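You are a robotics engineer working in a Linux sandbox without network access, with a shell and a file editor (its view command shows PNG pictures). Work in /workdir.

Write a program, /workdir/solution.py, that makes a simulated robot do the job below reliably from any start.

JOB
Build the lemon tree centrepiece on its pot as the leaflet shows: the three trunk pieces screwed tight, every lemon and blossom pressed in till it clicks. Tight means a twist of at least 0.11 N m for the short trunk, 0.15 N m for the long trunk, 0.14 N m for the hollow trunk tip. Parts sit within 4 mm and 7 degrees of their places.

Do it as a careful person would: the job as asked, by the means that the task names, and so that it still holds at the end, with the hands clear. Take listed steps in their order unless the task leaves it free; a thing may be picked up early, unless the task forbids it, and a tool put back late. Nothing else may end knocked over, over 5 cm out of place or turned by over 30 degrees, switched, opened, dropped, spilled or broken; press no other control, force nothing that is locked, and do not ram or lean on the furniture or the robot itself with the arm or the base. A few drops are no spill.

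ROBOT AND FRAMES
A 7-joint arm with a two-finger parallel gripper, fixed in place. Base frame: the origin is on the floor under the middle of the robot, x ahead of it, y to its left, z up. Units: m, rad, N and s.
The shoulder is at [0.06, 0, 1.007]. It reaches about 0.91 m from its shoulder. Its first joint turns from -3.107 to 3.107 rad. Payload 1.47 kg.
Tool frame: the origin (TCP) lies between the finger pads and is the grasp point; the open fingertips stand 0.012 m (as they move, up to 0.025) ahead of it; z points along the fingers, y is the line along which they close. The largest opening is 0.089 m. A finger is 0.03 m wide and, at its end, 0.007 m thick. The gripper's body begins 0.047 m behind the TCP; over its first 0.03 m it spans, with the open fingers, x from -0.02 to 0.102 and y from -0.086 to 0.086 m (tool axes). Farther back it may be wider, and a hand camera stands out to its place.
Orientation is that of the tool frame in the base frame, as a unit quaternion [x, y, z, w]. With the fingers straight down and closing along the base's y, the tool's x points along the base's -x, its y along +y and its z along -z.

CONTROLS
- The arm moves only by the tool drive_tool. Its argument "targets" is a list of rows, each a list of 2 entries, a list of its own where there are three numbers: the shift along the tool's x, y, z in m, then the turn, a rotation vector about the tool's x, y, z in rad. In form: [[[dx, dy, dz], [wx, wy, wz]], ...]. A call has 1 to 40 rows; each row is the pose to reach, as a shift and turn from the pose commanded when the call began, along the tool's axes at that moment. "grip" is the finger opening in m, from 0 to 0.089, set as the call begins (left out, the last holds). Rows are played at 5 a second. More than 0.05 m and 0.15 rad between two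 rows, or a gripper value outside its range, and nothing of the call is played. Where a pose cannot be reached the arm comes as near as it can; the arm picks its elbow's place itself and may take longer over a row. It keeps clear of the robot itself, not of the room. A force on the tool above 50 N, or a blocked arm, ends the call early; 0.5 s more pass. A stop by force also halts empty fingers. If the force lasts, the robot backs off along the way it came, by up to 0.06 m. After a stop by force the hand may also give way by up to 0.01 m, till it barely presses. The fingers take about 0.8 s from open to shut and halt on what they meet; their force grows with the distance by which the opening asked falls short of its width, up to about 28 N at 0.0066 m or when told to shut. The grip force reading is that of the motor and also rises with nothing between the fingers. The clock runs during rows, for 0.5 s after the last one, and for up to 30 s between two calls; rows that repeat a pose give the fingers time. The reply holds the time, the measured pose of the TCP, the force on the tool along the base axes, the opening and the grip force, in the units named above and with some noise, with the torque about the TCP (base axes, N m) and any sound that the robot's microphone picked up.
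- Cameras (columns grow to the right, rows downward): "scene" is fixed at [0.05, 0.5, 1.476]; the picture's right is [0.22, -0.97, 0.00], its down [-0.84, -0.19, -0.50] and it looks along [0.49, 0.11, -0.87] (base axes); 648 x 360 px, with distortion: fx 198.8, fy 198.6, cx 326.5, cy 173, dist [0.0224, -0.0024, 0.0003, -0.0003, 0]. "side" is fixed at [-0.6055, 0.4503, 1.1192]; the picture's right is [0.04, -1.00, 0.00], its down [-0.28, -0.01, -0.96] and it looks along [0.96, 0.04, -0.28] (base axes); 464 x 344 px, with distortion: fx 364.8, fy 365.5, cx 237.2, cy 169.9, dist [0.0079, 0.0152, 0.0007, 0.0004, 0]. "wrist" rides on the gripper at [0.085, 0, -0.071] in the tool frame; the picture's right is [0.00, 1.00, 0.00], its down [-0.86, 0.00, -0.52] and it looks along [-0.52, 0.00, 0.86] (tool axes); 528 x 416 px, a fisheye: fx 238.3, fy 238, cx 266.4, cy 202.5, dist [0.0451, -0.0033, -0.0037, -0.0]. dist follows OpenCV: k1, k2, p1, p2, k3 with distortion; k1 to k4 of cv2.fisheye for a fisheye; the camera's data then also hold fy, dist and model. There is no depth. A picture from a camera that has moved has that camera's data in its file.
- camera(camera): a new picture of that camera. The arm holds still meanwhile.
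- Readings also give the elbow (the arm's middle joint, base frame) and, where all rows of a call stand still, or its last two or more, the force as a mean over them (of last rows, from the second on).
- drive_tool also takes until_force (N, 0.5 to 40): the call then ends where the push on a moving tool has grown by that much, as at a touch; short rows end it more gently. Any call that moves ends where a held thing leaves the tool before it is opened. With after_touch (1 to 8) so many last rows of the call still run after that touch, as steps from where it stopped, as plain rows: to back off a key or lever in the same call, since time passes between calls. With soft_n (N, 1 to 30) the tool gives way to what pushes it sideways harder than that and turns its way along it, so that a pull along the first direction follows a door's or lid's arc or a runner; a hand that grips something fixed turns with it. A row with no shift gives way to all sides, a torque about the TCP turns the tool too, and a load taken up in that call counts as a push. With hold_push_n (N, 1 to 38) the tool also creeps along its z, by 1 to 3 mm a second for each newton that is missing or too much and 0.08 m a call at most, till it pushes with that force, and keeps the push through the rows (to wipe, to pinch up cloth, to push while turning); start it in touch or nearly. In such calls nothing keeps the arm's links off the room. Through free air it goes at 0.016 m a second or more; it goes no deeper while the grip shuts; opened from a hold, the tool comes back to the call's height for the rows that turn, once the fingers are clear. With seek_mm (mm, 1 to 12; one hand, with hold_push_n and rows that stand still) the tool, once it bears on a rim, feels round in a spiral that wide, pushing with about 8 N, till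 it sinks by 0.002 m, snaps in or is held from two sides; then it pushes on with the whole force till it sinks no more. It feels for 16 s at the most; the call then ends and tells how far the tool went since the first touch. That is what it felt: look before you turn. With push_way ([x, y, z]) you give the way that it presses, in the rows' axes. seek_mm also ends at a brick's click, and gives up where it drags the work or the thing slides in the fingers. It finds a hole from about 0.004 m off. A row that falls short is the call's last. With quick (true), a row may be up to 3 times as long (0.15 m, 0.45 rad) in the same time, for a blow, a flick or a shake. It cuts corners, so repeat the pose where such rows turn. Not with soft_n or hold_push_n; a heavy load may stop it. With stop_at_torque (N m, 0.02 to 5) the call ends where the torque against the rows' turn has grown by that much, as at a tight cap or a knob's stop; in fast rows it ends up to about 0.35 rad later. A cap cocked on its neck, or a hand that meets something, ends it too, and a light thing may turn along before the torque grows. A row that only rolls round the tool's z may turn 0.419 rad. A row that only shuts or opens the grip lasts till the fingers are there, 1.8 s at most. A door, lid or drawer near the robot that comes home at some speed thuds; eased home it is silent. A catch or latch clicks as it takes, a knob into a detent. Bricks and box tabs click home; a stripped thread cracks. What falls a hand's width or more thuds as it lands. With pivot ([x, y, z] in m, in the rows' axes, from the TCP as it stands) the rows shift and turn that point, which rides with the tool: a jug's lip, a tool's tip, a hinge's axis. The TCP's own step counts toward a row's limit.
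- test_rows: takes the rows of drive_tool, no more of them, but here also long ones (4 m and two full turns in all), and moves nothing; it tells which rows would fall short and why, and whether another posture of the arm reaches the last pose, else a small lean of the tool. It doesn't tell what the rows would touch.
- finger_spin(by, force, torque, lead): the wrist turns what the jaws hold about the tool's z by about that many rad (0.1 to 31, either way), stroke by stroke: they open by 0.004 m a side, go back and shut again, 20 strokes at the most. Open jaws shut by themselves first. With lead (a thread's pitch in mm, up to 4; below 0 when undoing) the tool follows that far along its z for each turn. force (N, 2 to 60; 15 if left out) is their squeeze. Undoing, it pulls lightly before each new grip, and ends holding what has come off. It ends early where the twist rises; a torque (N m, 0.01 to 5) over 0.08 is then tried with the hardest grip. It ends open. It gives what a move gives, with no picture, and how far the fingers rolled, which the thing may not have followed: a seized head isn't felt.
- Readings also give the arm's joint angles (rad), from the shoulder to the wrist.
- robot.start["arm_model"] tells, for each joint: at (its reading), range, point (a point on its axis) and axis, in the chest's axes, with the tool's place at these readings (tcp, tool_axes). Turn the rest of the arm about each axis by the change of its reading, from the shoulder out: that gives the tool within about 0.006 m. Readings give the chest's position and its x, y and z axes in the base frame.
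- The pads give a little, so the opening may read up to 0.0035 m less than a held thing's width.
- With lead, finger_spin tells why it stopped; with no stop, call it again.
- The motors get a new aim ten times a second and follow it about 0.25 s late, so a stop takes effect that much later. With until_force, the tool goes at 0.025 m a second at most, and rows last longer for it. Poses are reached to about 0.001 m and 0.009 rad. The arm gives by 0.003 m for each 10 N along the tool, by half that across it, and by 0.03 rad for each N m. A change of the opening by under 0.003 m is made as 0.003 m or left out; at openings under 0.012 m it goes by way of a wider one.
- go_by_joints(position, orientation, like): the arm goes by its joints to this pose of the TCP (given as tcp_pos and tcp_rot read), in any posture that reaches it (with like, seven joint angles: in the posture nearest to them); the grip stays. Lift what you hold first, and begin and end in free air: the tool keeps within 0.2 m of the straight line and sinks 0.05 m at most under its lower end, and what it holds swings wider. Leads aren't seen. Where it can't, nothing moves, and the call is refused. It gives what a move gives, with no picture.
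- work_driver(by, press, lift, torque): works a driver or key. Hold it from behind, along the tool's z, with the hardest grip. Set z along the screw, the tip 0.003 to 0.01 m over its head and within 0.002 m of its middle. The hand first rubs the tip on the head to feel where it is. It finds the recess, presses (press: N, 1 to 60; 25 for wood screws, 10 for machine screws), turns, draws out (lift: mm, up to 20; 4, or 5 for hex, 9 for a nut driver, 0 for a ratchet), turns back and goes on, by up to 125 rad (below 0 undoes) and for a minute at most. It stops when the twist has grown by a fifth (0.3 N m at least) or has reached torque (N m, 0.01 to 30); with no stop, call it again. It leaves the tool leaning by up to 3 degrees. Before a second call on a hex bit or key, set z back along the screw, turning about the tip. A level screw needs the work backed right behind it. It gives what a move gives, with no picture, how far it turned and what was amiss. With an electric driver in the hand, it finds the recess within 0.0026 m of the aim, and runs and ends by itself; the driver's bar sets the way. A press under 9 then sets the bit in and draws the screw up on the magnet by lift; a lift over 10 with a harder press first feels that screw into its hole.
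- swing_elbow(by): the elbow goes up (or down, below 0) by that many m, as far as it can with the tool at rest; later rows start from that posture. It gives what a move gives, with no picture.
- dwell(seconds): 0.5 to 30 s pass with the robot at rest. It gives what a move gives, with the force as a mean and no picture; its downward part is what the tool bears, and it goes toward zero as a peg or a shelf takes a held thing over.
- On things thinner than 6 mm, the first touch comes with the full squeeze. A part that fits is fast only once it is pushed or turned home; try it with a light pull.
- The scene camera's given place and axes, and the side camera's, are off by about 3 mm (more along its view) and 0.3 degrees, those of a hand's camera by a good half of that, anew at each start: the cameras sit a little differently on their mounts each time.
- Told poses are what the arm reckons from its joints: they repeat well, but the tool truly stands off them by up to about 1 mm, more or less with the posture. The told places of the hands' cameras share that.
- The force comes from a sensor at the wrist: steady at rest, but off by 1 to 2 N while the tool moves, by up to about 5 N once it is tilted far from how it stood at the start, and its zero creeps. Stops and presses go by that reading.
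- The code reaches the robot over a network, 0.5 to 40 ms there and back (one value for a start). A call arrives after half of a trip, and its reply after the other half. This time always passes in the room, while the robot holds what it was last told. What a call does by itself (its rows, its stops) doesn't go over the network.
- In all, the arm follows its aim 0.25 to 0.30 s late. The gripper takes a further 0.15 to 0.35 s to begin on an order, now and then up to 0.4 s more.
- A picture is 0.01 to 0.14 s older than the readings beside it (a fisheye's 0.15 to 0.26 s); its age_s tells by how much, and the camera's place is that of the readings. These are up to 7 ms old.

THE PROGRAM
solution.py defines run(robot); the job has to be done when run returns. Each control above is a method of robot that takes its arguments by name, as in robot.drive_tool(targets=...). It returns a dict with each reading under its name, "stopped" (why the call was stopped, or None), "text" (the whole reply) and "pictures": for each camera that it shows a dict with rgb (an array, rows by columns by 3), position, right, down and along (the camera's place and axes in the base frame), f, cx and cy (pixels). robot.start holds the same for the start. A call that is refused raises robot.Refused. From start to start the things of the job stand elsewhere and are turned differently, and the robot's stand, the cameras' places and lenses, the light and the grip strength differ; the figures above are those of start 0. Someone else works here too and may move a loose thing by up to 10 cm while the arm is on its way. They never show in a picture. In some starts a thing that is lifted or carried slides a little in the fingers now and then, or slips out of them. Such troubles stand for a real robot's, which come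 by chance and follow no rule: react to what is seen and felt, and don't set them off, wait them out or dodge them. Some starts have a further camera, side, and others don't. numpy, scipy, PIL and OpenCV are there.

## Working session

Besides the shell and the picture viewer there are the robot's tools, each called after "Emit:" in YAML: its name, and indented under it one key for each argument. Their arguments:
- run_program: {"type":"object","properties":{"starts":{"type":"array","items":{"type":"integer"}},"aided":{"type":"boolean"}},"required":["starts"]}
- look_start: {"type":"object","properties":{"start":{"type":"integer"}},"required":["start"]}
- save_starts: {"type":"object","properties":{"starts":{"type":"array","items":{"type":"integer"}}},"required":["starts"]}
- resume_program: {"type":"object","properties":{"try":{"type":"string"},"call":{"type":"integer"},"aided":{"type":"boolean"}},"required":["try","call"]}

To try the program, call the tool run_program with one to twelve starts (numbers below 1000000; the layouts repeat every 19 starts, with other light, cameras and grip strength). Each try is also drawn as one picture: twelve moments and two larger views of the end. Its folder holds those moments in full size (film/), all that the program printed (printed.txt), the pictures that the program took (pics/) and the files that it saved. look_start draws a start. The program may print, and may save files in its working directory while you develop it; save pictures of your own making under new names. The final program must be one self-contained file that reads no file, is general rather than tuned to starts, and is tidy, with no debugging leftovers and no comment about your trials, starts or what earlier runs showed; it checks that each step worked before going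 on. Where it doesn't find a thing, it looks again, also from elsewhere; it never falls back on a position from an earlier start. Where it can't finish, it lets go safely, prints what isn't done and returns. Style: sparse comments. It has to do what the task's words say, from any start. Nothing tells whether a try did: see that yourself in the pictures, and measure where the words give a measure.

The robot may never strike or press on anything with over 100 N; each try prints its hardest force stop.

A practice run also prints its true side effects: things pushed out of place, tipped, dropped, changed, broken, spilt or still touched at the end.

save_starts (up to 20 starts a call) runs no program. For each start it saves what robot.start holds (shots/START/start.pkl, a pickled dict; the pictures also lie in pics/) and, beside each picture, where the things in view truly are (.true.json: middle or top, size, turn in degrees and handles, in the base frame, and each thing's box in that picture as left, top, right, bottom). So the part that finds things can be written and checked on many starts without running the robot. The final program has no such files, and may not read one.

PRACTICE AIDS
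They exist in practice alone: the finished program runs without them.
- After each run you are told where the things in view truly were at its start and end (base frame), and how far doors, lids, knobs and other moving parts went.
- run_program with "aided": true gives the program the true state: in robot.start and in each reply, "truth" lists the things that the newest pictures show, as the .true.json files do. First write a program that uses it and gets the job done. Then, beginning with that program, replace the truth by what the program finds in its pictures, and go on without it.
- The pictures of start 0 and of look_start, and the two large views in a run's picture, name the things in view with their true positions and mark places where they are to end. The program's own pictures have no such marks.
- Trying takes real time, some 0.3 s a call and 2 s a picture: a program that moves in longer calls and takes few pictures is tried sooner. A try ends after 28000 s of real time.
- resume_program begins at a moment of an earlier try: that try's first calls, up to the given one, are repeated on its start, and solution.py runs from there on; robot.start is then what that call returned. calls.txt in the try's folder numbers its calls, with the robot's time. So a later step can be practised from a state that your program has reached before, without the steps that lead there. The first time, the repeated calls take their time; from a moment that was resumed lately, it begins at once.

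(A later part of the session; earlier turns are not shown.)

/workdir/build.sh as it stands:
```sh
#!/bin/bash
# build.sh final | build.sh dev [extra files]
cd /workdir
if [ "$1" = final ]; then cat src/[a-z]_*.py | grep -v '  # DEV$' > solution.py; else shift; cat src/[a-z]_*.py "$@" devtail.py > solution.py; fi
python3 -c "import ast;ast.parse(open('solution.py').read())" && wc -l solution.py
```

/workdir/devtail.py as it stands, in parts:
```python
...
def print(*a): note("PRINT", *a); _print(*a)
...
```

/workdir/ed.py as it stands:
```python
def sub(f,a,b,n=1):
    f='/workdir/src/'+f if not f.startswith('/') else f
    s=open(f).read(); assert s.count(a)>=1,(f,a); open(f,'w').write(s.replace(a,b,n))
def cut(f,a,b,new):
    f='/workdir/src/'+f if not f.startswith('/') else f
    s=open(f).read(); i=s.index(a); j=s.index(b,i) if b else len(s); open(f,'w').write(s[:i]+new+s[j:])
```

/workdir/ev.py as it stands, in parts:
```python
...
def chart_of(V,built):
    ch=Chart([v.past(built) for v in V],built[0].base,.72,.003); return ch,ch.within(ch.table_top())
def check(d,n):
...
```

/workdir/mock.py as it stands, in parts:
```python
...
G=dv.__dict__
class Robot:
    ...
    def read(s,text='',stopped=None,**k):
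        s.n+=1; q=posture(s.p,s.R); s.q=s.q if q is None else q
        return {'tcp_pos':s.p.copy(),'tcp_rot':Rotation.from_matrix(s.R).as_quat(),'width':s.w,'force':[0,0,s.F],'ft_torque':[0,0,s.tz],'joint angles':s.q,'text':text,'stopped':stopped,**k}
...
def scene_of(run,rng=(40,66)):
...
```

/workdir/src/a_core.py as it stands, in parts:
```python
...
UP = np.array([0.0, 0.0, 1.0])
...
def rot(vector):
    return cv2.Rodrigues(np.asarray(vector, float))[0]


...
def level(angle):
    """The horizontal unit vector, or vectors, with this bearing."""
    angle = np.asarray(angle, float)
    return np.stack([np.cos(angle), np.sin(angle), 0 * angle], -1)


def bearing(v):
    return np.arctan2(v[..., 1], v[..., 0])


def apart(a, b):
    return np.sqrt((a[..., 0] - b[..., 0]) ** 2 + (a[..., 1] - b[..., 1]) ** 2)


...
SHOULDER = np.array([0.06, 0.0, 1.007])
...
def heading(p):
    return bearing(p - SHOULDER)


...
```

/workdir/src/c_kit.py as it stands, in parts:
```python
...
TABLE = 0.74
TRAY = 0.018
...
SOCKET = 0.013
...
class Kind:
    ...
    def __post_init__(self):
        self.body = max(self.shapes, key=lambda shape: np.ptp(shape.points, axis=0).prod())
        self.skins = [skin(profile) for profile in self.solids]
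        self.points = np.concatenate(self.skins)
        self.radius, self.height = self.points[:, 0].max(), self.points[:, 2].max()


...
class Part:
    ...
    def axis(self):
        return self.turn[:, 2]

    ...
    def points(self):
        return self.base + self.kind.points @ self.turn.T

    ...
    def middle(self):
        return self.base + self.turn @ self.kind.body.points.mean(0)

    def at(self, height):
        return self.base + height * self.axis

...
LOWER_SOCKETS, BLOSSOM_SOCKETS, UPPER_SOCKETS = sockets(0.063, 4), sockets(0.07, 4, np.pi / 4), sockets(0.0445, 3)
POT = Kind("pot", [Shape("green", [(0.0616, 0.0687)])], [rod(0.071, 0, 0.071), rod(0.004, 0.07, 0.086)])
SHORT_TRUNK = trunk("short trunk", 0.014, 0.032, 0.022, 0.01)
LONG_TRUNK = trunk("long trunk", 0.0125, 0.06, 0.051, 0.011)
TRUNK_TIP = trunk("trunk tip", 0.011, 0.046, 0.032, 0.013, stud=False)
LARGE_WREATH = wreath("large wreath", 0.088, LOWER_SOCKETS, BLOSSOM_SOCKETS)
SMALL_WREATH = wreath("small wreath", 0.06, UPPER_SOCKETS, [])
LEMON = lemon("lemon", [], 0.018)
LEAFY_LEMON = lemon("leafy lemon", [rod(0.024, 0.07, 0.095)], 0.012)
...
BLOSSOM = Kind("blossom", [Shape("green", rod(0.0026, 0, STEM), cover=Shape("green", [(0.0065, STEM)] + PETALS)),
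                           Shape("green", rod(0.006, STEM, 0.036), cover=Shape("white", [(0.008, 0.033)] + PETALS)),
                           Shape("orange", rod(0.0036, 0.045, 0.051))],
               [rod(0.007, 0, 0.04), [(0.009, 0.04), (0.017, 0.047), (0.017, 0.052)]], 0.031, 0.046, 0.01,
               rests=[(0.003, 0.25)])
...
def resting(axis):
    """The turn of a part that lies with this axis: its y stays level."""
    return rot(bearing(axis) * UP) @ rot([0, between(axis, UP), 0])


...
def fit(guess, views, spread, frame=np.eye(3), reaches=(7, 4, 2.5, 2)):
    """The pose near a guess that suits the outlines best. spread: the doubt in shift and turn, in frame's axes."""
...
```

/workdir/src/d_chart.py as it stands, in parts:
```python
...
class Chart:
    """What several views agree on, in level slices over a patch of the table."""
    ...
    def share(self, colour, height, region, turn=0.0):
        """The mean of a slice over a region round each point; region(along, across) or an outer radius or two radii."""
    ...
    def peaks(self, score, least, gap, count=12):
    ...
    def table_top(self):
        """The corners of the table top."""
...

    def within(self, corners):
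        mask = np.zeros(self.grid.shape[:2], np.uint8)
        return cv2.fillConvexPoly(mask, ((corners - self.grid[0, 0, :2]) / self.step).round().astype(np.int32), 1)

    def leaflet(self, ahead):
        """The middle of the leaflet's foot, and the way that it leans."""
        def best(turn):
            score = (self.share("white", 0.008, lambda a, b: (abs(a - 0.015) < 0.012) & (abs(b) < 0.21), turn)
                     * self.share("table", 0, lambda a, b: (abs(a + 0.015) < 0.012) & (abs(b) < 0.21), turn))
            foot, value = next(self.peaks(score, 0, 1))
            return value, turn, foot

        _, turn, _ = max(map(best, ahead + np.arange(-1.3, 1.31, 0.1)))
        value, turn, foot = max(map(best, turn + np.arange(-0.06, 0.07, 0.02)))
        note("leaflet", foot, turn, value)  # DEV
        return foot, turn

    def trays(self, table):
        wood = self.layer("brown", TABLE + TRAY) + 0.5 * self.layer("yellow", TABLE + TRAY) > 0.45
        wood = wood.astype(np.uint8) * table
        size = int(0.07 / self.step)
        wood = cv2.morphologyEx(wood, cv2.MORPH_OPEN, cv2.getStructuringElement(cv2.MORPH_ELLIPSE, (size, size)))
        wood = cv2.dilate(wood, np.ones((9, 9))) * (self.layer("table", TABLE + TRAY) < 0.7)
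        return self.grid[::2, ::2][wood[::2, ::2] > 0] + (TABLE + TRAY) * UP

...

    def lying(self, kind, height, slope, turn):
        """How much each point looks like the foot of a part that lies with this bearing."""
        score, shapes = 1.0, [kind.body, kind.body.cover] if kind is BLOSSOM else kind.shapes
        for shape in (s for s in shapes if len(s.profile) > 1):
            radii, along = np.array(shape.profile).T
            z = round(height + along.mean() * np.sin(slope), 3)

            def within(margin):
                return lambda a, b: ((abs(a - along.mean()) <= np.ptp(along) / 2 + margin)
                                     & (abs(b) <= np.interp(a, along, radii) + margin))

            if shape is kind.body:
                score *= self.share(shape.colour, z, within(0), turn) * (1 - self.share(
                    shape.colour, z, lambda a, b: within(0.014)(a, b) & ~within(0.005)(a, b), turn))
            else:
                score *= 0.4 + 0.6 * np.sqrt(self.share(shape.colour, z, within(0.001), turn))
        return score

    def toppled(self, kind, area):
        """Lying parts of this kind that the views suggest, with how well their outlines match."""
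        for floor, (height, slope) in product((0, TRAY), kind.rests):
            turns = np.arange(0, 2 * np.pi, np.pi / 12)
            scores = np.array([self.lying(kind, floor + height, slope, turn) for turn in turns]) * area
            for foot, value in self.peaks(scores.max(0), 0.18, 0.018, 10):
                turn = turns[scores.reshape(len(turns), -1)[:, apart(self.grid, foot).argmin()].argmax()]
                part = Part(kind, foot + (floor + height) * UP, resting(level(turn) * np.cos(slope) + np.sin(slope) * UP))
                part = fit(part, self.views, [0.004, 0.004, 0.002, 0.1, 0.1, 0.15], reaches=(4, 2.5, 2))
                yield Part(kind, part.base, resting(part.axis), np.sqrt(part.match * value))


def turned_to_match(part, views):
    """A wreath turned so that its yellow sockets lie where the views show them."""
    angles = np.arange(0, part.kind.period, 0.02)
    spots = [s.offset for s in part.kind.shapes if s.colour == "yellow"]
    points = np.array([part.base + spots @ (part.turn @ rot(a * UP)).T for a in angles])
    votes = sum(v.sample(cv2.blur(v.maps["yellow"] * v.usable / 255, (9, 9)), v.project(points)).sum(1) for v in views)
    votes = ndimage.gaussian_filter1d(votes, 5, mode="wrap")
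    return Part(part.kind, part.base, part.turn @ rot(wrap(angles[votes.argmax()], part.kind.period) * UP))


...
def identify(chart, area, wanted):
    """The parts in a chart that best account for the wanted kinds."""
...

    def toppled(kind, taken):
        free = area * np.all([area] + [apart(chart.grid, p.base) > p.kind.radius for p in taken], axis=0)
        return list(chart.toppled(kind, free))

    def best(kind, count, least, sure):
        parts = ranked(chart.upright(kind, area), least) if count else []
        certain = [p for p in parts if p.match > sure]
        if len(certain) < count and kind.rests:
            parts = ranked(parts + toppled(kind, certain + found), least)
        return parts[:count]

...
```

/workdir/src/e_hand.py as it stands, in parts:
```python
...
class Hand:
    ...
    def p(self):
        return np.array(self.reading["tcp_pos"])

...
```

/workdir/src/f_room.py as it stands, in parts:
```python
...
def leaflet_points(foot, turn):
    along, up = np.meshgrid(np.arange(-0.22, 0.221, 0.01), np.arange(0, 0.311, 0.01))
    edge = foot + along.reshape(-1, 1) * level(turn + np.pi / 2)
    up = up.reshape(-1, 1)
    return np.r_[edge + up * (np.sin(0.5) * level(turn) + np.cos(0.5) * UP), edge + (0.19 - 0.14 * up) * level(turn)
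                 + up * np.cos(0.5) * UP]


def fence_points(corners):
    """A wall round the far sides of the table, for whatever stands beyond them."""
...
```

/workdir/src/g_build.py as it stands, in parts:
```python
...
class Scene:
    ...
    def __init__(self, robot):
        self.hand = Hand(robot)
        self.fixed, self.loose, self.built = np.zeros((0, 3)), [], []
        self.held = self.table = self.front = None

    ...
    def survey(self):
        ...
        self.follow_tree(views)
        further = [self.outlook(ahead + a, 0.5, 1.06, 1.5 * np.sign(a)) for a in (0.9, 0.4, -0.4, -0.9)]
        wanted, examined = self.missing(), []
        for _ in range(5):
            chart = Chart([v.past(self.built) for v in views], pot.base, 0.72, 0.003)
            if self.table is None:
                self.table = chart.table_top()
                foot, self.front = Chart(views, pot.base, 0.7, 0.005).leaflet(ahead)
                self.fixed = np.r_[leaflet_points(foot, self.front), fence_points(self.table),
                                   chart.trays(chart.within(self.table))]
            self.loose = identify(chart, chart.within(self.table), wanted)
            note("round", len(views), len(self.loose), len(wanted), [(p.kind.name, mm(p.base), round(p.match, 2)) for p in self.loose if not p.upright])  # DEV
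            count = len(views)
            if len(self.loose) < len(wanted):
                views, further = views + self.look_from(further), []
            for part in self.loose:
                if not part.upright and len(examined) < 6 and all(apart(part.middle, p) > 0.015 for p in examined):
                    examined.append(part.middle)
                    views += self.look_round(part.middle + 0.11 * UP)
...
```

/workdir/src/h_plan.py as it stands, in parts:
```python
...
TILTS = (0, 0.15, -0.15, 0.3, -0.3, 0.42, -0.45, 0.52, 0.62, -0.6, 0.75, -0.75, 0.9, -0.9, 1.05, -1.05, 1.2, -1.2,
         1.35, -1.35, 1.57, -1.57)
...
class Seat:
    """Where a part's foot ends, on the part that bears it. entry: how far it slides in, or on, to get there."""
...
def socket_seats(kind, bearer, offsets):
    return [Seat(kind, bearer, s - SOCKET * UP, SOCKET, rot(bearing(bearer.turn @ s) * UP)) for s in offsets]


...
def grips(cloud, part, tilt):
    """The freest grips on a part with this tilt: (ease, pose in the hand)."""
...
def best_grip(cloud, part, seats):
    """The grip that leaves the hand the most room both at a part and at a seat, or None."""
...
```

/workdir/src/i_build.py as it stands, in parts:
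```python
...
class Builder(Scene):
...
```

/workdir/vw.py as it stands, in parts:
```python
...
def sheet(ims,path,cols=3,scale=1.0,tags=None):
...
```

View /workdir/v/a.png

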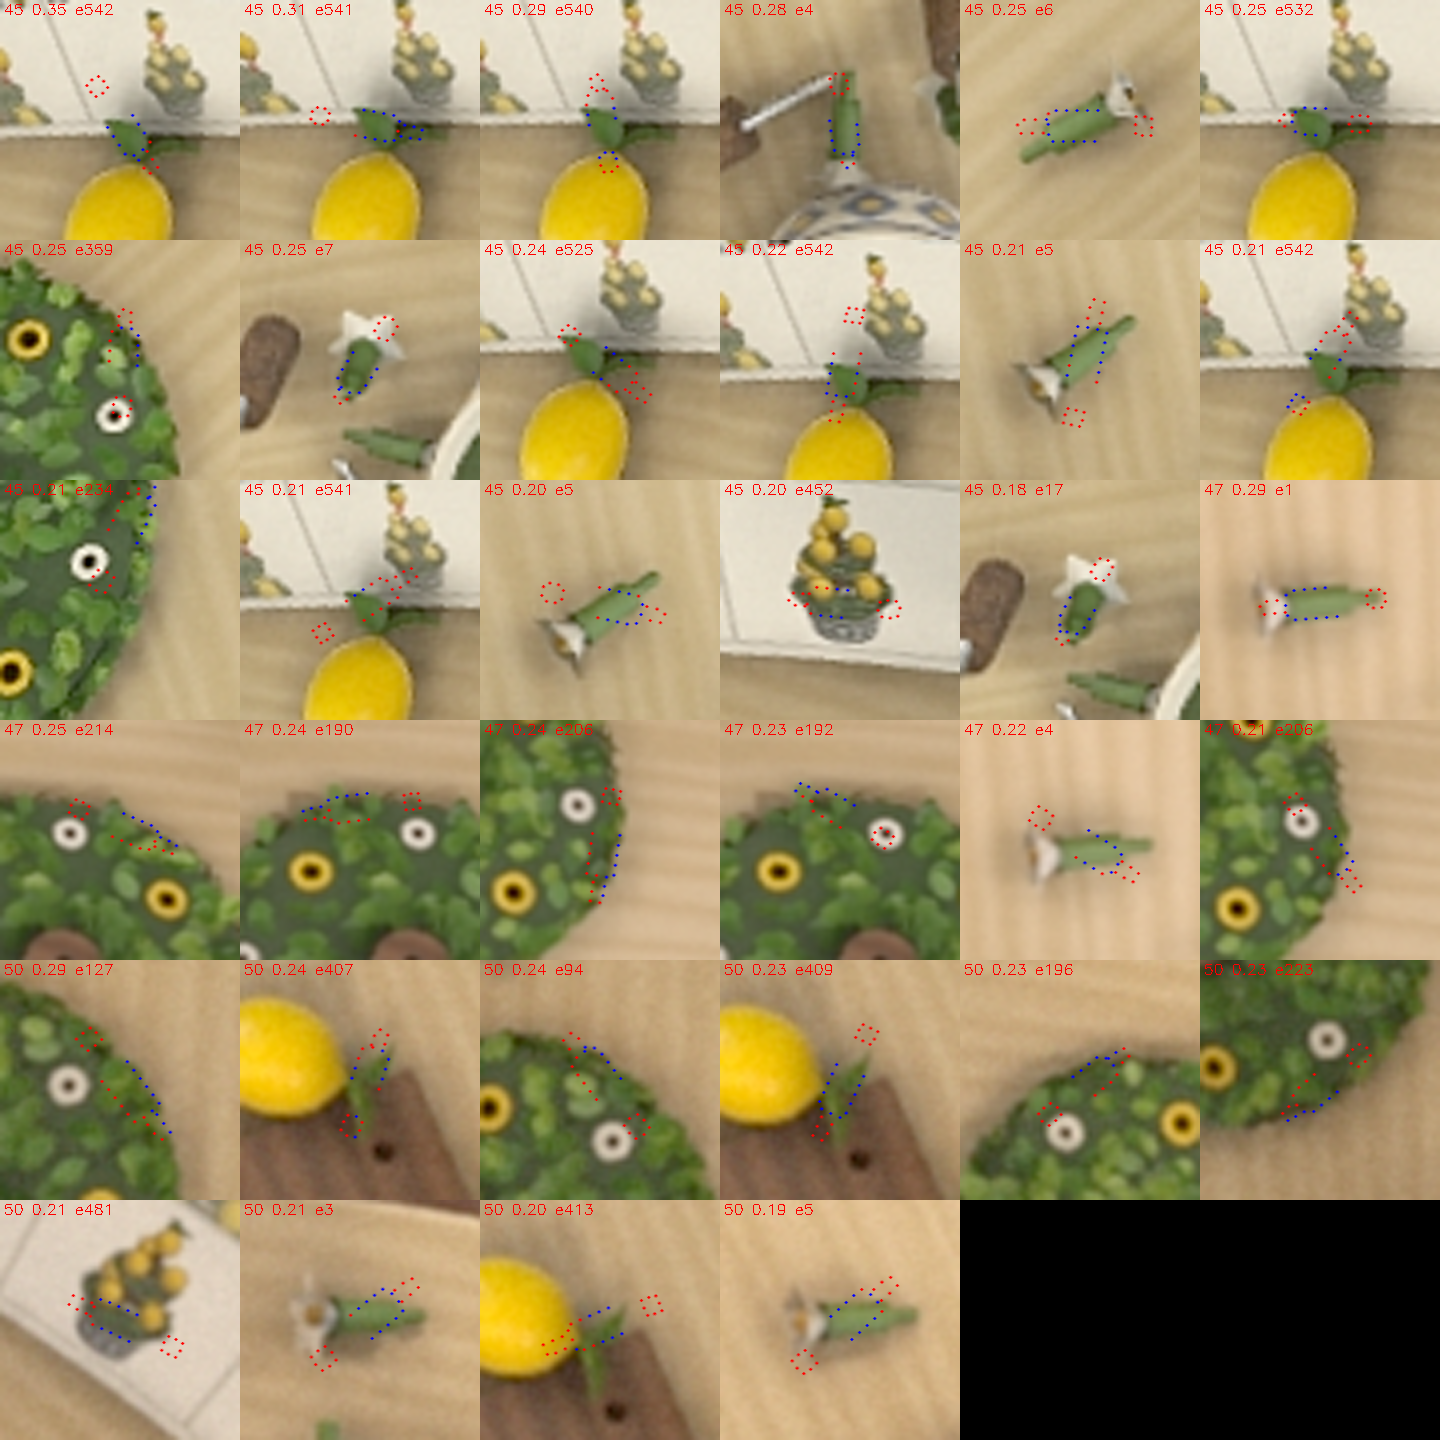

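```bash
cd /workdir && cat > /tmp/a.py <<'E'
from ed import *
cut('d_chart.py','    def within(self, corners):','    def leaflet(','''    def within(self, points):
        """The part of the chart under these points and between them."""
        corners = cv2.convexHull(((points[:, :2] - self.grid[0, 0, :2]) / self.step).round().astype(np.int32))
        return cv2.fillConvexPoly(np.zeros(self.grid.shape[:2], np.uint8), corners, 1) > 0

''')
sub('d_chart.py','''        wood = wood.astype(np.uint8) * table
''','''        wood = (wood & table).astype(np.uint8)
''')
cut('d_chart.py','    def lying(self','def turned_to_match','''    def lying(self, kind, height, slope, turn):
        """How much each point looks like the middle of a part that lies with this bearing."""
        score, shapes = 1.0, [kind.body, kind.body.cover] if kind is BLOSSOM else kind.shapes
        for shape in (s for s in shapes if len(s.profile) > 1):
            radii, along = np.array(shape.profile).T
            z = round(height + along.mean() * np.sin(slope), 3)
            along = along - kind.middle

            def within(margin):
                return lambda a, b: ((abs(a - along.mean()) <= np.ptp(along) / 2 + margin)
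                                     & (abs(b) <= np.interp(a, along, radii) + margin))

            if shape is kind.body:
                score *= self.share(shape.colour, z, within(0), turn) * (1 - self.share(
                    shape.colour, z, lambda a, b: within(0.014)(a, b) & ~within(0.005)(a, b), turn))
            else:
                score *= 0.4 + 0.6 * np.sqrt(self.share(shape.colour, z, within(0.001), turn))
        return score

    def toppled(self, kind, area):
        """Lying parts of this kind that the views suggest, with how well their outlines match."""
        turns = np.arange(24) * np.pi / 12
        for floor, (height, slope) in product((0, TRAY), kind.rests):
            scores = np.array([self.lying(kind, floor + height, slope, turn) for turn in turns]) * area
            for middle, _ in self.peaks(scores.max(0), 0.1, 0.025, 8):
                values = scores.reshape(len(turns), -1)[:, apart(self.grid, middle).argmin()]
                for i in values.argmax() - np.array([0, 12]):
                    foot = middle - kind.middle * level(turns[i]) + (floor + height) * UP
                    part = Part(kind, foot, resting(level(turns[i]) * np.cos(slope) + np.sin(slope) * UP))
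                    part = fit(part, self.views, [0.004, 0.004, 0.002, 0.1, 0.1, 0.15], reaches=(4, 2.5, 2))
                    yield Part(kind, part.base, resting(part.axis), np.sqrt(part.match * values[i]))


''')
sub('c_kit.py','''        self.skins = [skin''','''        self.middle = self.body.points[:, 2].mean()
        self.skins = [skin''')
sub('c_kit.py','''        return self.base + self.turn @ self.kind.body.points.mean(0)''','''        return self.at(self.kind.middle)''')
cut('d_chart.py','    def toppled(kind, taken):','    def best(kind','''    def toppled(kind, taken):
        return list(chart.toppled(kind, np.all([area] + [~chart.within(p.points) for p in taken], axis=0)))

''')
sub('g_build.py','''                self.fixed = np.r_[leaflet_points(foot, self.front), fence_points(self.table),
                                   chart.trays(chart.within(self.table))]
            self.loose = identify(chart, chart.within(self.table), wanted)''','''                self.leaflet = leaflet_points(foot, self.front)
                self.fixed = np.r_[self.leaflet, fence_points(self.table), chart.trays(chart.within(self.table))]
            self.loose = identify(chart, chart.within(self.table) & ~chart.within(self.leaflet), wanted)''')
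sub('g_build.py','self.held = self.table = self.front = None','self.held = self.table = self.leaflet = self.front = None')
sub('/workdir/ev.py','return ch,ch.within(ch.table_top())','return ch,ch.within(ch.table_top())&~ch.within(leaflet_points(*Chart(V,built[0].base,.7,.005).leaflet(heading(built[0].base))))')
E
python3 -c "exec(open('/tmp/a.py').read())"; ./build.sh dev; time python3 ev.py 023:-1 021_start42:1 
```

```text
1599 solution.py
023_start45 348 13 17s lemon~0.64/5; blossom~0.50/4; blossom~0.45/6; blossom~0.40/4; FALSE blossom ly 0.24 e3; short t~0.67/4; trunk t~0.70/4; MISS blossom pick t180 [0.445, 0.261, 0.765]
023_start46 347 13 17s lemon~0.66/2; lemon~0.64/2; FALSE lemon ly 0.43 e11; blossom~0.54/2; blossom~0.52/2; blossom~0.47/2; short t~0.52/2; MISS lemon pick t77 [0.439, 0.676, 0.762]
023_start47 366 13 17s blossom~0.49/3; blossom~0.46/1; blossom~0.28/2; trunk t~0.76/2
023_start48 361 13 17s lemon~0.64/3; lemon~0.60/1; blossom~0.50/3; blossom~0.49/1; blossom~0.43/1; trunk t~0.80/1
023_start49 363 13 17s lemon~0.67/1; lemon~0.62/2; lemon~0.58/3; blossom~0.52/2; blossom~0.43/1; blossom~0.41/3; FALSE trunk tip ly 0.43 e1000
023_start50 345 13 16s lemon~0.61/2; lemon~0.56/1; blossom~0.44/3; blossom~0.42/1; blossom~0.27/2; trunk t~0.81/2
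021_start42 538 9 5s lemon~0.72/3; trunk t~0.79/1
real	1m46.924s
user	1m50.498s
sys	0m2.394s
```

```bash
cd /workdir && cat > feas.py <<'E'
"""How often can a part that lies at random near its tray be picked and seated?"""
import sys
from mock import *
G['note']=lambda *a:None
rng=np.random.default_rng(int(sys.argv[1]))
def stage(scene,kind,k,upper):
    pot,leaf,front,table,trays,parts=scene
    B=Builder(Robot()); B.front=front; B.table=table; B.fixed=np.r_[leaflet_points(leaf,front),fence_points(table),trays]
    c=pot; big=Part(LARGE_WREATH,c+.102*UP,rot((front+rng.integers(4)*np.pi/2)*UP)); sm=Part(SMALL_WREATH,c+.192*UP,rot((front+np.pi)*UP)); tip=Part(TRUNK_TIP,c+.222*UP)
    B.built=[Part(POT,c),Part(SHORT_TRUNK,c+.07*UP),big,Part(LONG_TRUNK,c+.132*UP)]
    groups=[socket_seats(LEMON,big,LOWER_SOCKETS),socket_seats(BLOSSOM,big,BLOSSOM_SOCKETS),socket_seats(LEMON,sm,UPPER_SOCKETS),[Seat(LEAFY_LEMON,tip,(0.046-SOCKET)*UP,SOCKET)]]
    g={LEMON:2*upper,BLOSSOM:1,LEAFY_LEMON:3}[kind]
    for G_ in groups[:g]: B.built+=[s.place for s in G_]
    if g>=2: B.built+=[sm,tip]
    seats=groups[g]; rng.shuffle(seats); B.built+=[s.place for s in seats[:k]]; seats=seats[k:]
    B.loose=sorted([copy(p) for p in parts],key=lambda p:apart(p.base,SHOULDER))
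    for b in B.built[1:]: B.loose.remove([p for p in B.loose if p.kind is b.kind][0])
    part=[p for p in B.loose if p.kind is kind][0]; cloud=B.cloud(part); home=part.base.copy()
    while True:
        h,s=kind.rests[0]; turn=rng.uniform(0,6.28); m=home+rng.uniform(.04,.15)*level(rng.uniform(0,6.28))
        part.turn=resting(level(turn)*np.cos(s)+np.sin(s)*UP); part.base=np.r_[(m-kind.middle*level(turn))[:2],TABLE+h]
        if cdist(cloud[:,:2],part.points[::5,:2]).min()>.004 and cv2.pointPolygonTest(table,tuple(map(float,m[:2])),True)>.02: break
    return B,part,seats,cloud
if __name__=='__main__':
  for run in sys.argv[2:]:
    sc=scene_of(run); out=[]
    for kind,k,upper in [(LEMON,0,0),(LEMON,2,0),(LEMON,3,0),(BLOSSOM,0,0),(BLOSSOM,2,0),(BLOSSOM,3,0),(LEMON,0,1),(LEMON,2,1),(LEAFY_LEMON,0,0)]:
        s=''
        for i in range(3):
            B,part,seats,cloud=stage(sc,kind,k,upper); held=best_grip(cloud,part,seats)
            s+=' %.1f'%np.arcsin(-held.axis[0]) if held else (' S' if any(grips(cloud,part,t) for t in TILTS) else ' G')
        out.append('%s%d%s:%s'%(kind.name[:3],k,'u'*upper,s))
    print(run,' | '.join(out),flush=True)
E
(time python3 feas.py 1 021_start38 021_start39 021_start41 > /tmp/f1 2>&1 & python3 feas.py 2 021_start42 021_start43 021_start44 > /tmp/f2 2>&1; wait); cat /tmp/f1 /tmp/f2
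```

```text
021_start38 lem0: 1.6 0.8 0.8 | lem2: 1.2 0.8 G | lem3: G -1.4 G | blo0: -1.6 1.6 -1.6 | blo2: G S 1.6 | blo3: G G G | lem0u: -1.6 G 1.4 | lem2u: 0.8 0.8 G | lea0: G 0.8 0.8
021_start39 lem0: 0.9 -1.6 -1.6 | lem2: G -1.2 1.4 | lem3: G G G | blo0: 1.6 1.6 1.6 | blo2: 1.6 S 1.6 | blo3: G S S | lem0u: -1.4 1.6 -1.4 | lem2u: 1.6 -1.6 -1.2 | lea0: G 0.8 G
021_start41 lem0: 1.4 1.1 -1.2 | lem2: G 0.8 G | lem3: G 0.8 G | blo0: G 1.6 1.6 | blo2: 1.6 1.6 S | blo3: 1.6 -1.6 G | lem0u: G 0.8 G | lem2u: G 0.8 G | lea0: G G 1.2
021_start42 lem0: G 1.4 1.2 | lem2: -1.6 G 1.4 | lem3: G G G | blo0: G G -1.6 | blo2: G 1.6 S | blo3: S S -1.6 | lem0u: 1.2 0.8 1.2 | lem2u: 1.6 -1.6 -1.4 | lea0: G G G
021_start43 lem0: -1.6 G -1.2 | lem2: G G 0.8 | lem3: S G G | blo0: G S 1.6 | blo2: -1.6 G -1.6 | blo3: G G S | lem0u: 0.8 -1.2 0.8 | lem2u: G G G | lea0: G G 1.1
021_start44 lem0: G 1.4 G | lem2: 0.8 G 0.8 | lem3: G G 0.8 | blo0: -1.6 G S | blo2: G 1.6 1.6 | blo3: -1.6 1.6 1.6 | lem0u: 0.8 G G | lem2u: 1.2 -1.6 G | lea0: 0.8 0.8 0.8
real	0m47.495s
user	0m46.937s
sys	0m0.266s
```

```bash
cd /workdir && cat > /tmp/b.py <<'E'
import sys; sys.argv=['x','3']
from feas import *
ims=[]
for run in ('021_start38','021_start39','021_start41','021_start42','021_start43','021_start44'):
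    sc=scene_of(run); im=np.full((480,720,3),255,np.uint8)
    px=lambda p:tuple(int(v) for v in (360-p[1]*400,470-p[0]*400))
    for q in np.r_[leaflet_points(sc[1],sc[2])]: cv2.circle(im,px(q),1,(200,200,200),-1)
    for q in sc[4]: cv2.circle(im,px(q),1,(60,100,160),-1)
    cv2.polylines(im,[np.array([px(q) for q in sc[3]])],True,(0,0,0)); cv2.circle(im,px(sc[0]),35,(0,160,0),2); cv2.circle(im,px(SHOULDER),int(.72*400),(255,200,200)); cv2.circle(im,px(SHOULDER),4,0,-1)
    for p in sc[5]: cv2.circle(im,px(p.base),int(p.kind.radius*400),(0,200,220) if p.kind is LEMON else (0,120,0),1)
    for kind,k,upper in [(BLOSSOM,3,0),(LEMON,2,1),(LEAFY_LEMON,0,0)]:
        for i in range(12):
            B,part,seats,cloud=stage(sc,kind,k,upper); ok=any(grips(cloud,part,t) for t in TILTS)
            cv2.arrowedLine(im,px(part.base),px(part.at(kind.height)),(200,0,0) if ok else (0,0,255),1 if kind is BLOSSOM else 2)
    ims.append(im)
sheet(ims,'v/a.png',2)
E
time python3 -c "exec(open('/tmp/b.py').read())"
```

```text
real	0m10.968s
user	0m10.797s
sys	0m0.372s
```

View /workdir/v/a.png

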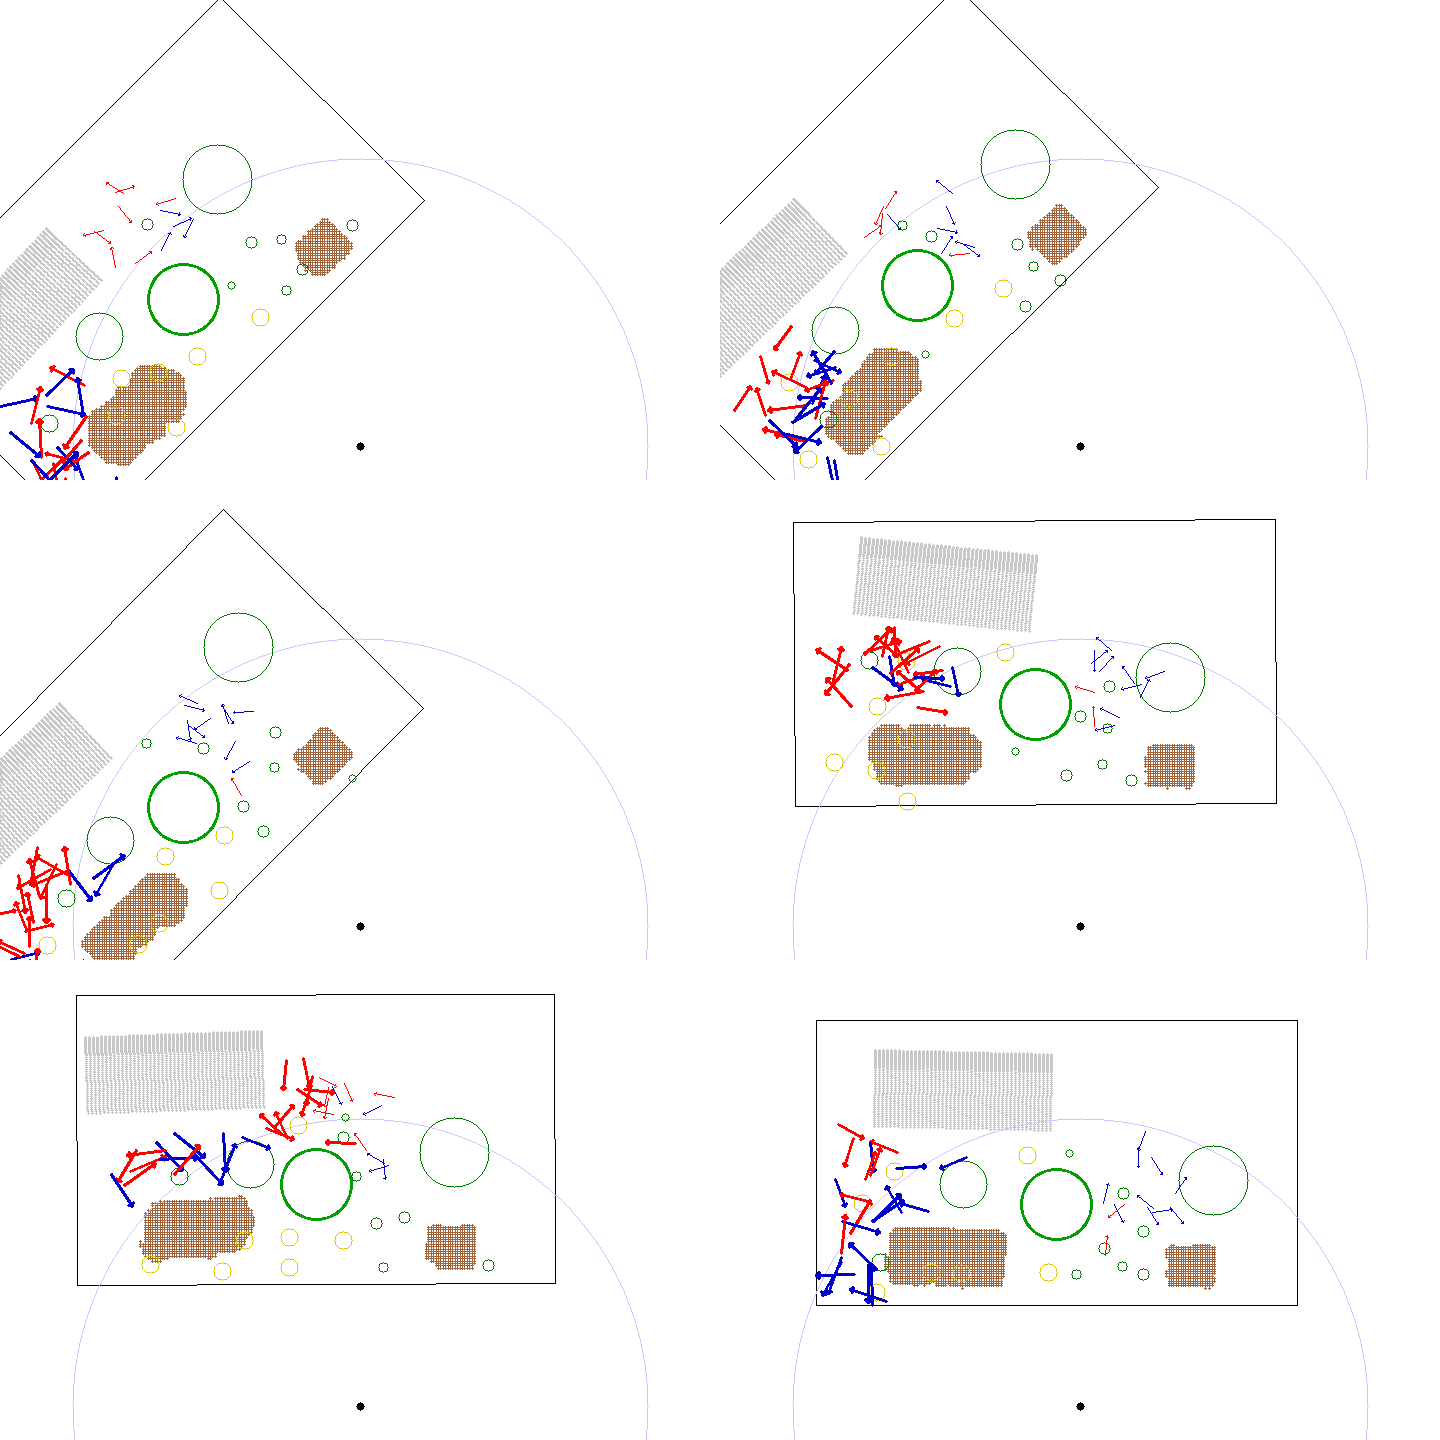

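```bash
cd /workdir && ls runs/021_start42 runs/021_start42/film; grep -h "found" runs/021_start42/log.txt | head -17; grep -h "PRINT" runs/021*/log.txt runs/02[02]*/log.txt runs/01[89]*/log.txt
```

```text
runs/021_start42:
calls.txt
film
film.png
log.txt
meta.pkl
pics
printed.txt
solution.py

runs/021_start42/film:
00_0s.png
01_24s.png
02_53s.png
03_77s.png
04_105s.png
05_131s.png
06_272s.png
07_337s.png
08_478s.png
09_613s.png
10_797s.png
11_971s.png
#66 found lemon [0.3712 0.4309 0.7406] 0.80 
#66 found lemon [0.5259 0.4342 0.7452] 0.80 
#66 found lemon [0.7445 0.186  0.7404] 0.77 
#66 found lemon [0.6096 0.5064 0.7395] 0.77 
#66 found lemon [0.4499 0.5075 0.7449] 0.75 
#66 found lemon [0.4693 0.6136 0.7397] 0.75 
#66 found lemon [0.7219 0.4337 0.7398] 0.74 
#66 found leafy lemon [0.7247 0.5266 0.74  ] 0.68 
#66 found blossom [ 0.5839 -0.0004  0.7396] 0.44 
#66 found blossom [ 0.66   -0.0724  0.7399] 0.39 
#66 found blossom [0.4361 0.0334 0.7398] 0.34 
#66 found blossom [ 0.4228 -0.1285  0.7399] 0.33 
#66 found large wreath [ 0.6812 -0.2252  0.7396] 0.81 
#66 found small wreath [0.6969 0.3055 0.7396] 0.77 
#66 found short trunk [ 0.4635 -0.0566  0.7394] 0.66 
#66 found long trunk [ 0.553  -0.069   0.7395] 0.70 
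#66 found trunk tip [0.4973 0.1611 0.7397] 0.81 
#518 PRINT Setback: there is no free way
#520 PRINT Setback: there is no free way
#521 PRINT Setback: there is no free way
#522 PRINT Setback: there is no free way
#598 PRINT Setback: the blossom is not where it was
#629 PRINT Setback: the blossom is not where it was
#659 PRINT Setback: the blossom is not where it was
#689 PRINT Setback: the blossom is not where it was
#719 PRINT Setback: the blossom is not where it was
#719 PRINT Not done: the blossom is not where it was
#402 PRINT Setback: the lemon is not where it was
#509 PRINT Setback: the large wreath is not where it was
#512 PRINT Setback: there is no free way
#514 PRINT Setback: there is no room to put the lemon down
#516 PRINT Setback: there is no room to put the lemon down
#518 PRINT Setback: there is no room to put the lemon down
#519 PRINT Setback: there is no room to put the lemon down
#520 PRINT Setback: there is no room to put the lemon down
#521 PRINT Setback: there is no room to put the lemon down
#522 PRINT Setback: there is no room to put the lemon down
#523 PRINT Setback: there is no room to put the lemon down
#523 PRINT Not done: there is no room to put the lemon down
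#146 PRINT Setback: the large wreath is not where it was
#555 PRINT Setback: the blossom is not where it was
#683 PRINT Setback: the blossom is not where it was
#787 PRINT Setback: the blossom is not where it was
#823 PRINT Setback: the blossom is not where it was
#856 PRINT Setback: the blossom is not where it was
#889 PRINT Setback: the blossom is not where it was
#922 PRINT Setback: the blossom is not where it was
#955 PRINT Setback: the blossom is not where it was
#988 PRINT Setback: the blossom is not where it was
#1021 PRINT Setback: the blossom is not where it was
#1054 PRINT Setback: the blossom is not where it was
#1087 PRINT Setback: the blossom is not where it was
#1120 PRINT Setback: the blossom is not where it was
#1120 PRINT Not done: the blossom is not where it was
#509 PRINT Setback: the arm was stopped on its way
#599 PRINT Setback: there is no free way
#601 PRINT Setback: there is no free way
#603 PRINT Setback: there is no room to put the lemon down
#604 PRINT Setback: there is no room to put the lemon down
#605 PRINT Setback: there is no room to put the lemon down
#606 PRINT Setback: there is no room to put the lemon down
#607 PRINT Setback: there is no room to put the lemon down
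#608 PRINT Setback: there is no room to put the lemon down
#609 PRINT Setback: there is no room to put the lemon down
#609 PRINT Not done: there is no room to put the lemon down
#549 PRINT Setback: the blossom is not where it was
#583 PRINT Setback: the blossom is not where it was
#616 PRINT Setback: the blossom is not where it was
#649 PRINT Setback: the blossom is not where it was
#682 PRINT Setback: the blossom is not where it was
#715 PRINT Setback: the blossom is not where it was
#748 PRINT Setback: the blossom is not where it was
#781 PRINT Setback: the blossom is not where it was
#817 PRINT Setback: the blossom is not where it was
#851 PRINT Setback: the blossom is not where it was
#851 PRINT Not done: the blossom is not where it was
#552 PRINT Setback: the blossom is not where it was
#583 PRINT Setback: the blossom is not where it was
#613 PRINT Setback: the blossom is not where it was
#643 PRINT Setback: the blossom is not where it was
#673 PRINT Setback: the blossom is not where it was
#703 PRINT Setback: the blossom is not where it was
#733 PRINT Setback: the blossom is not where it was
#763 PRINT Setback: the blossom is not where it was
#793 PRINT Setback: the blossom is not where it was
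#823 PRINT Setback: the blossom is not where it was
#823 PRINT Not done: the blossom is not where it was
#35 PRINT Setback: a blossom has moved
#69 PRINT Setback: a blossom has moved
#103 PRINT Setback: a blossom has moved
#137 PRINT Setback: a blossom has moved
#171 PRINT Setback: a blossom has moved
#205 PRINT Setback: a blossom has moved
#239 PRINT Setback: a blossom has moved
#273 PRINT Setback: a blossom has moved
#307 PRINT Setback: a blossom has moved
#341 PRINT Setback: a blossom has moved
#341 PRINT Not done: a blossom has moved
#271 PRINT Not done: there is no free way
#290 PRINT Not done: there is no free way
#587 PRINT Not done: no blossom can be reached
#284 PRINT Not done: the large wreath is not where it was
```

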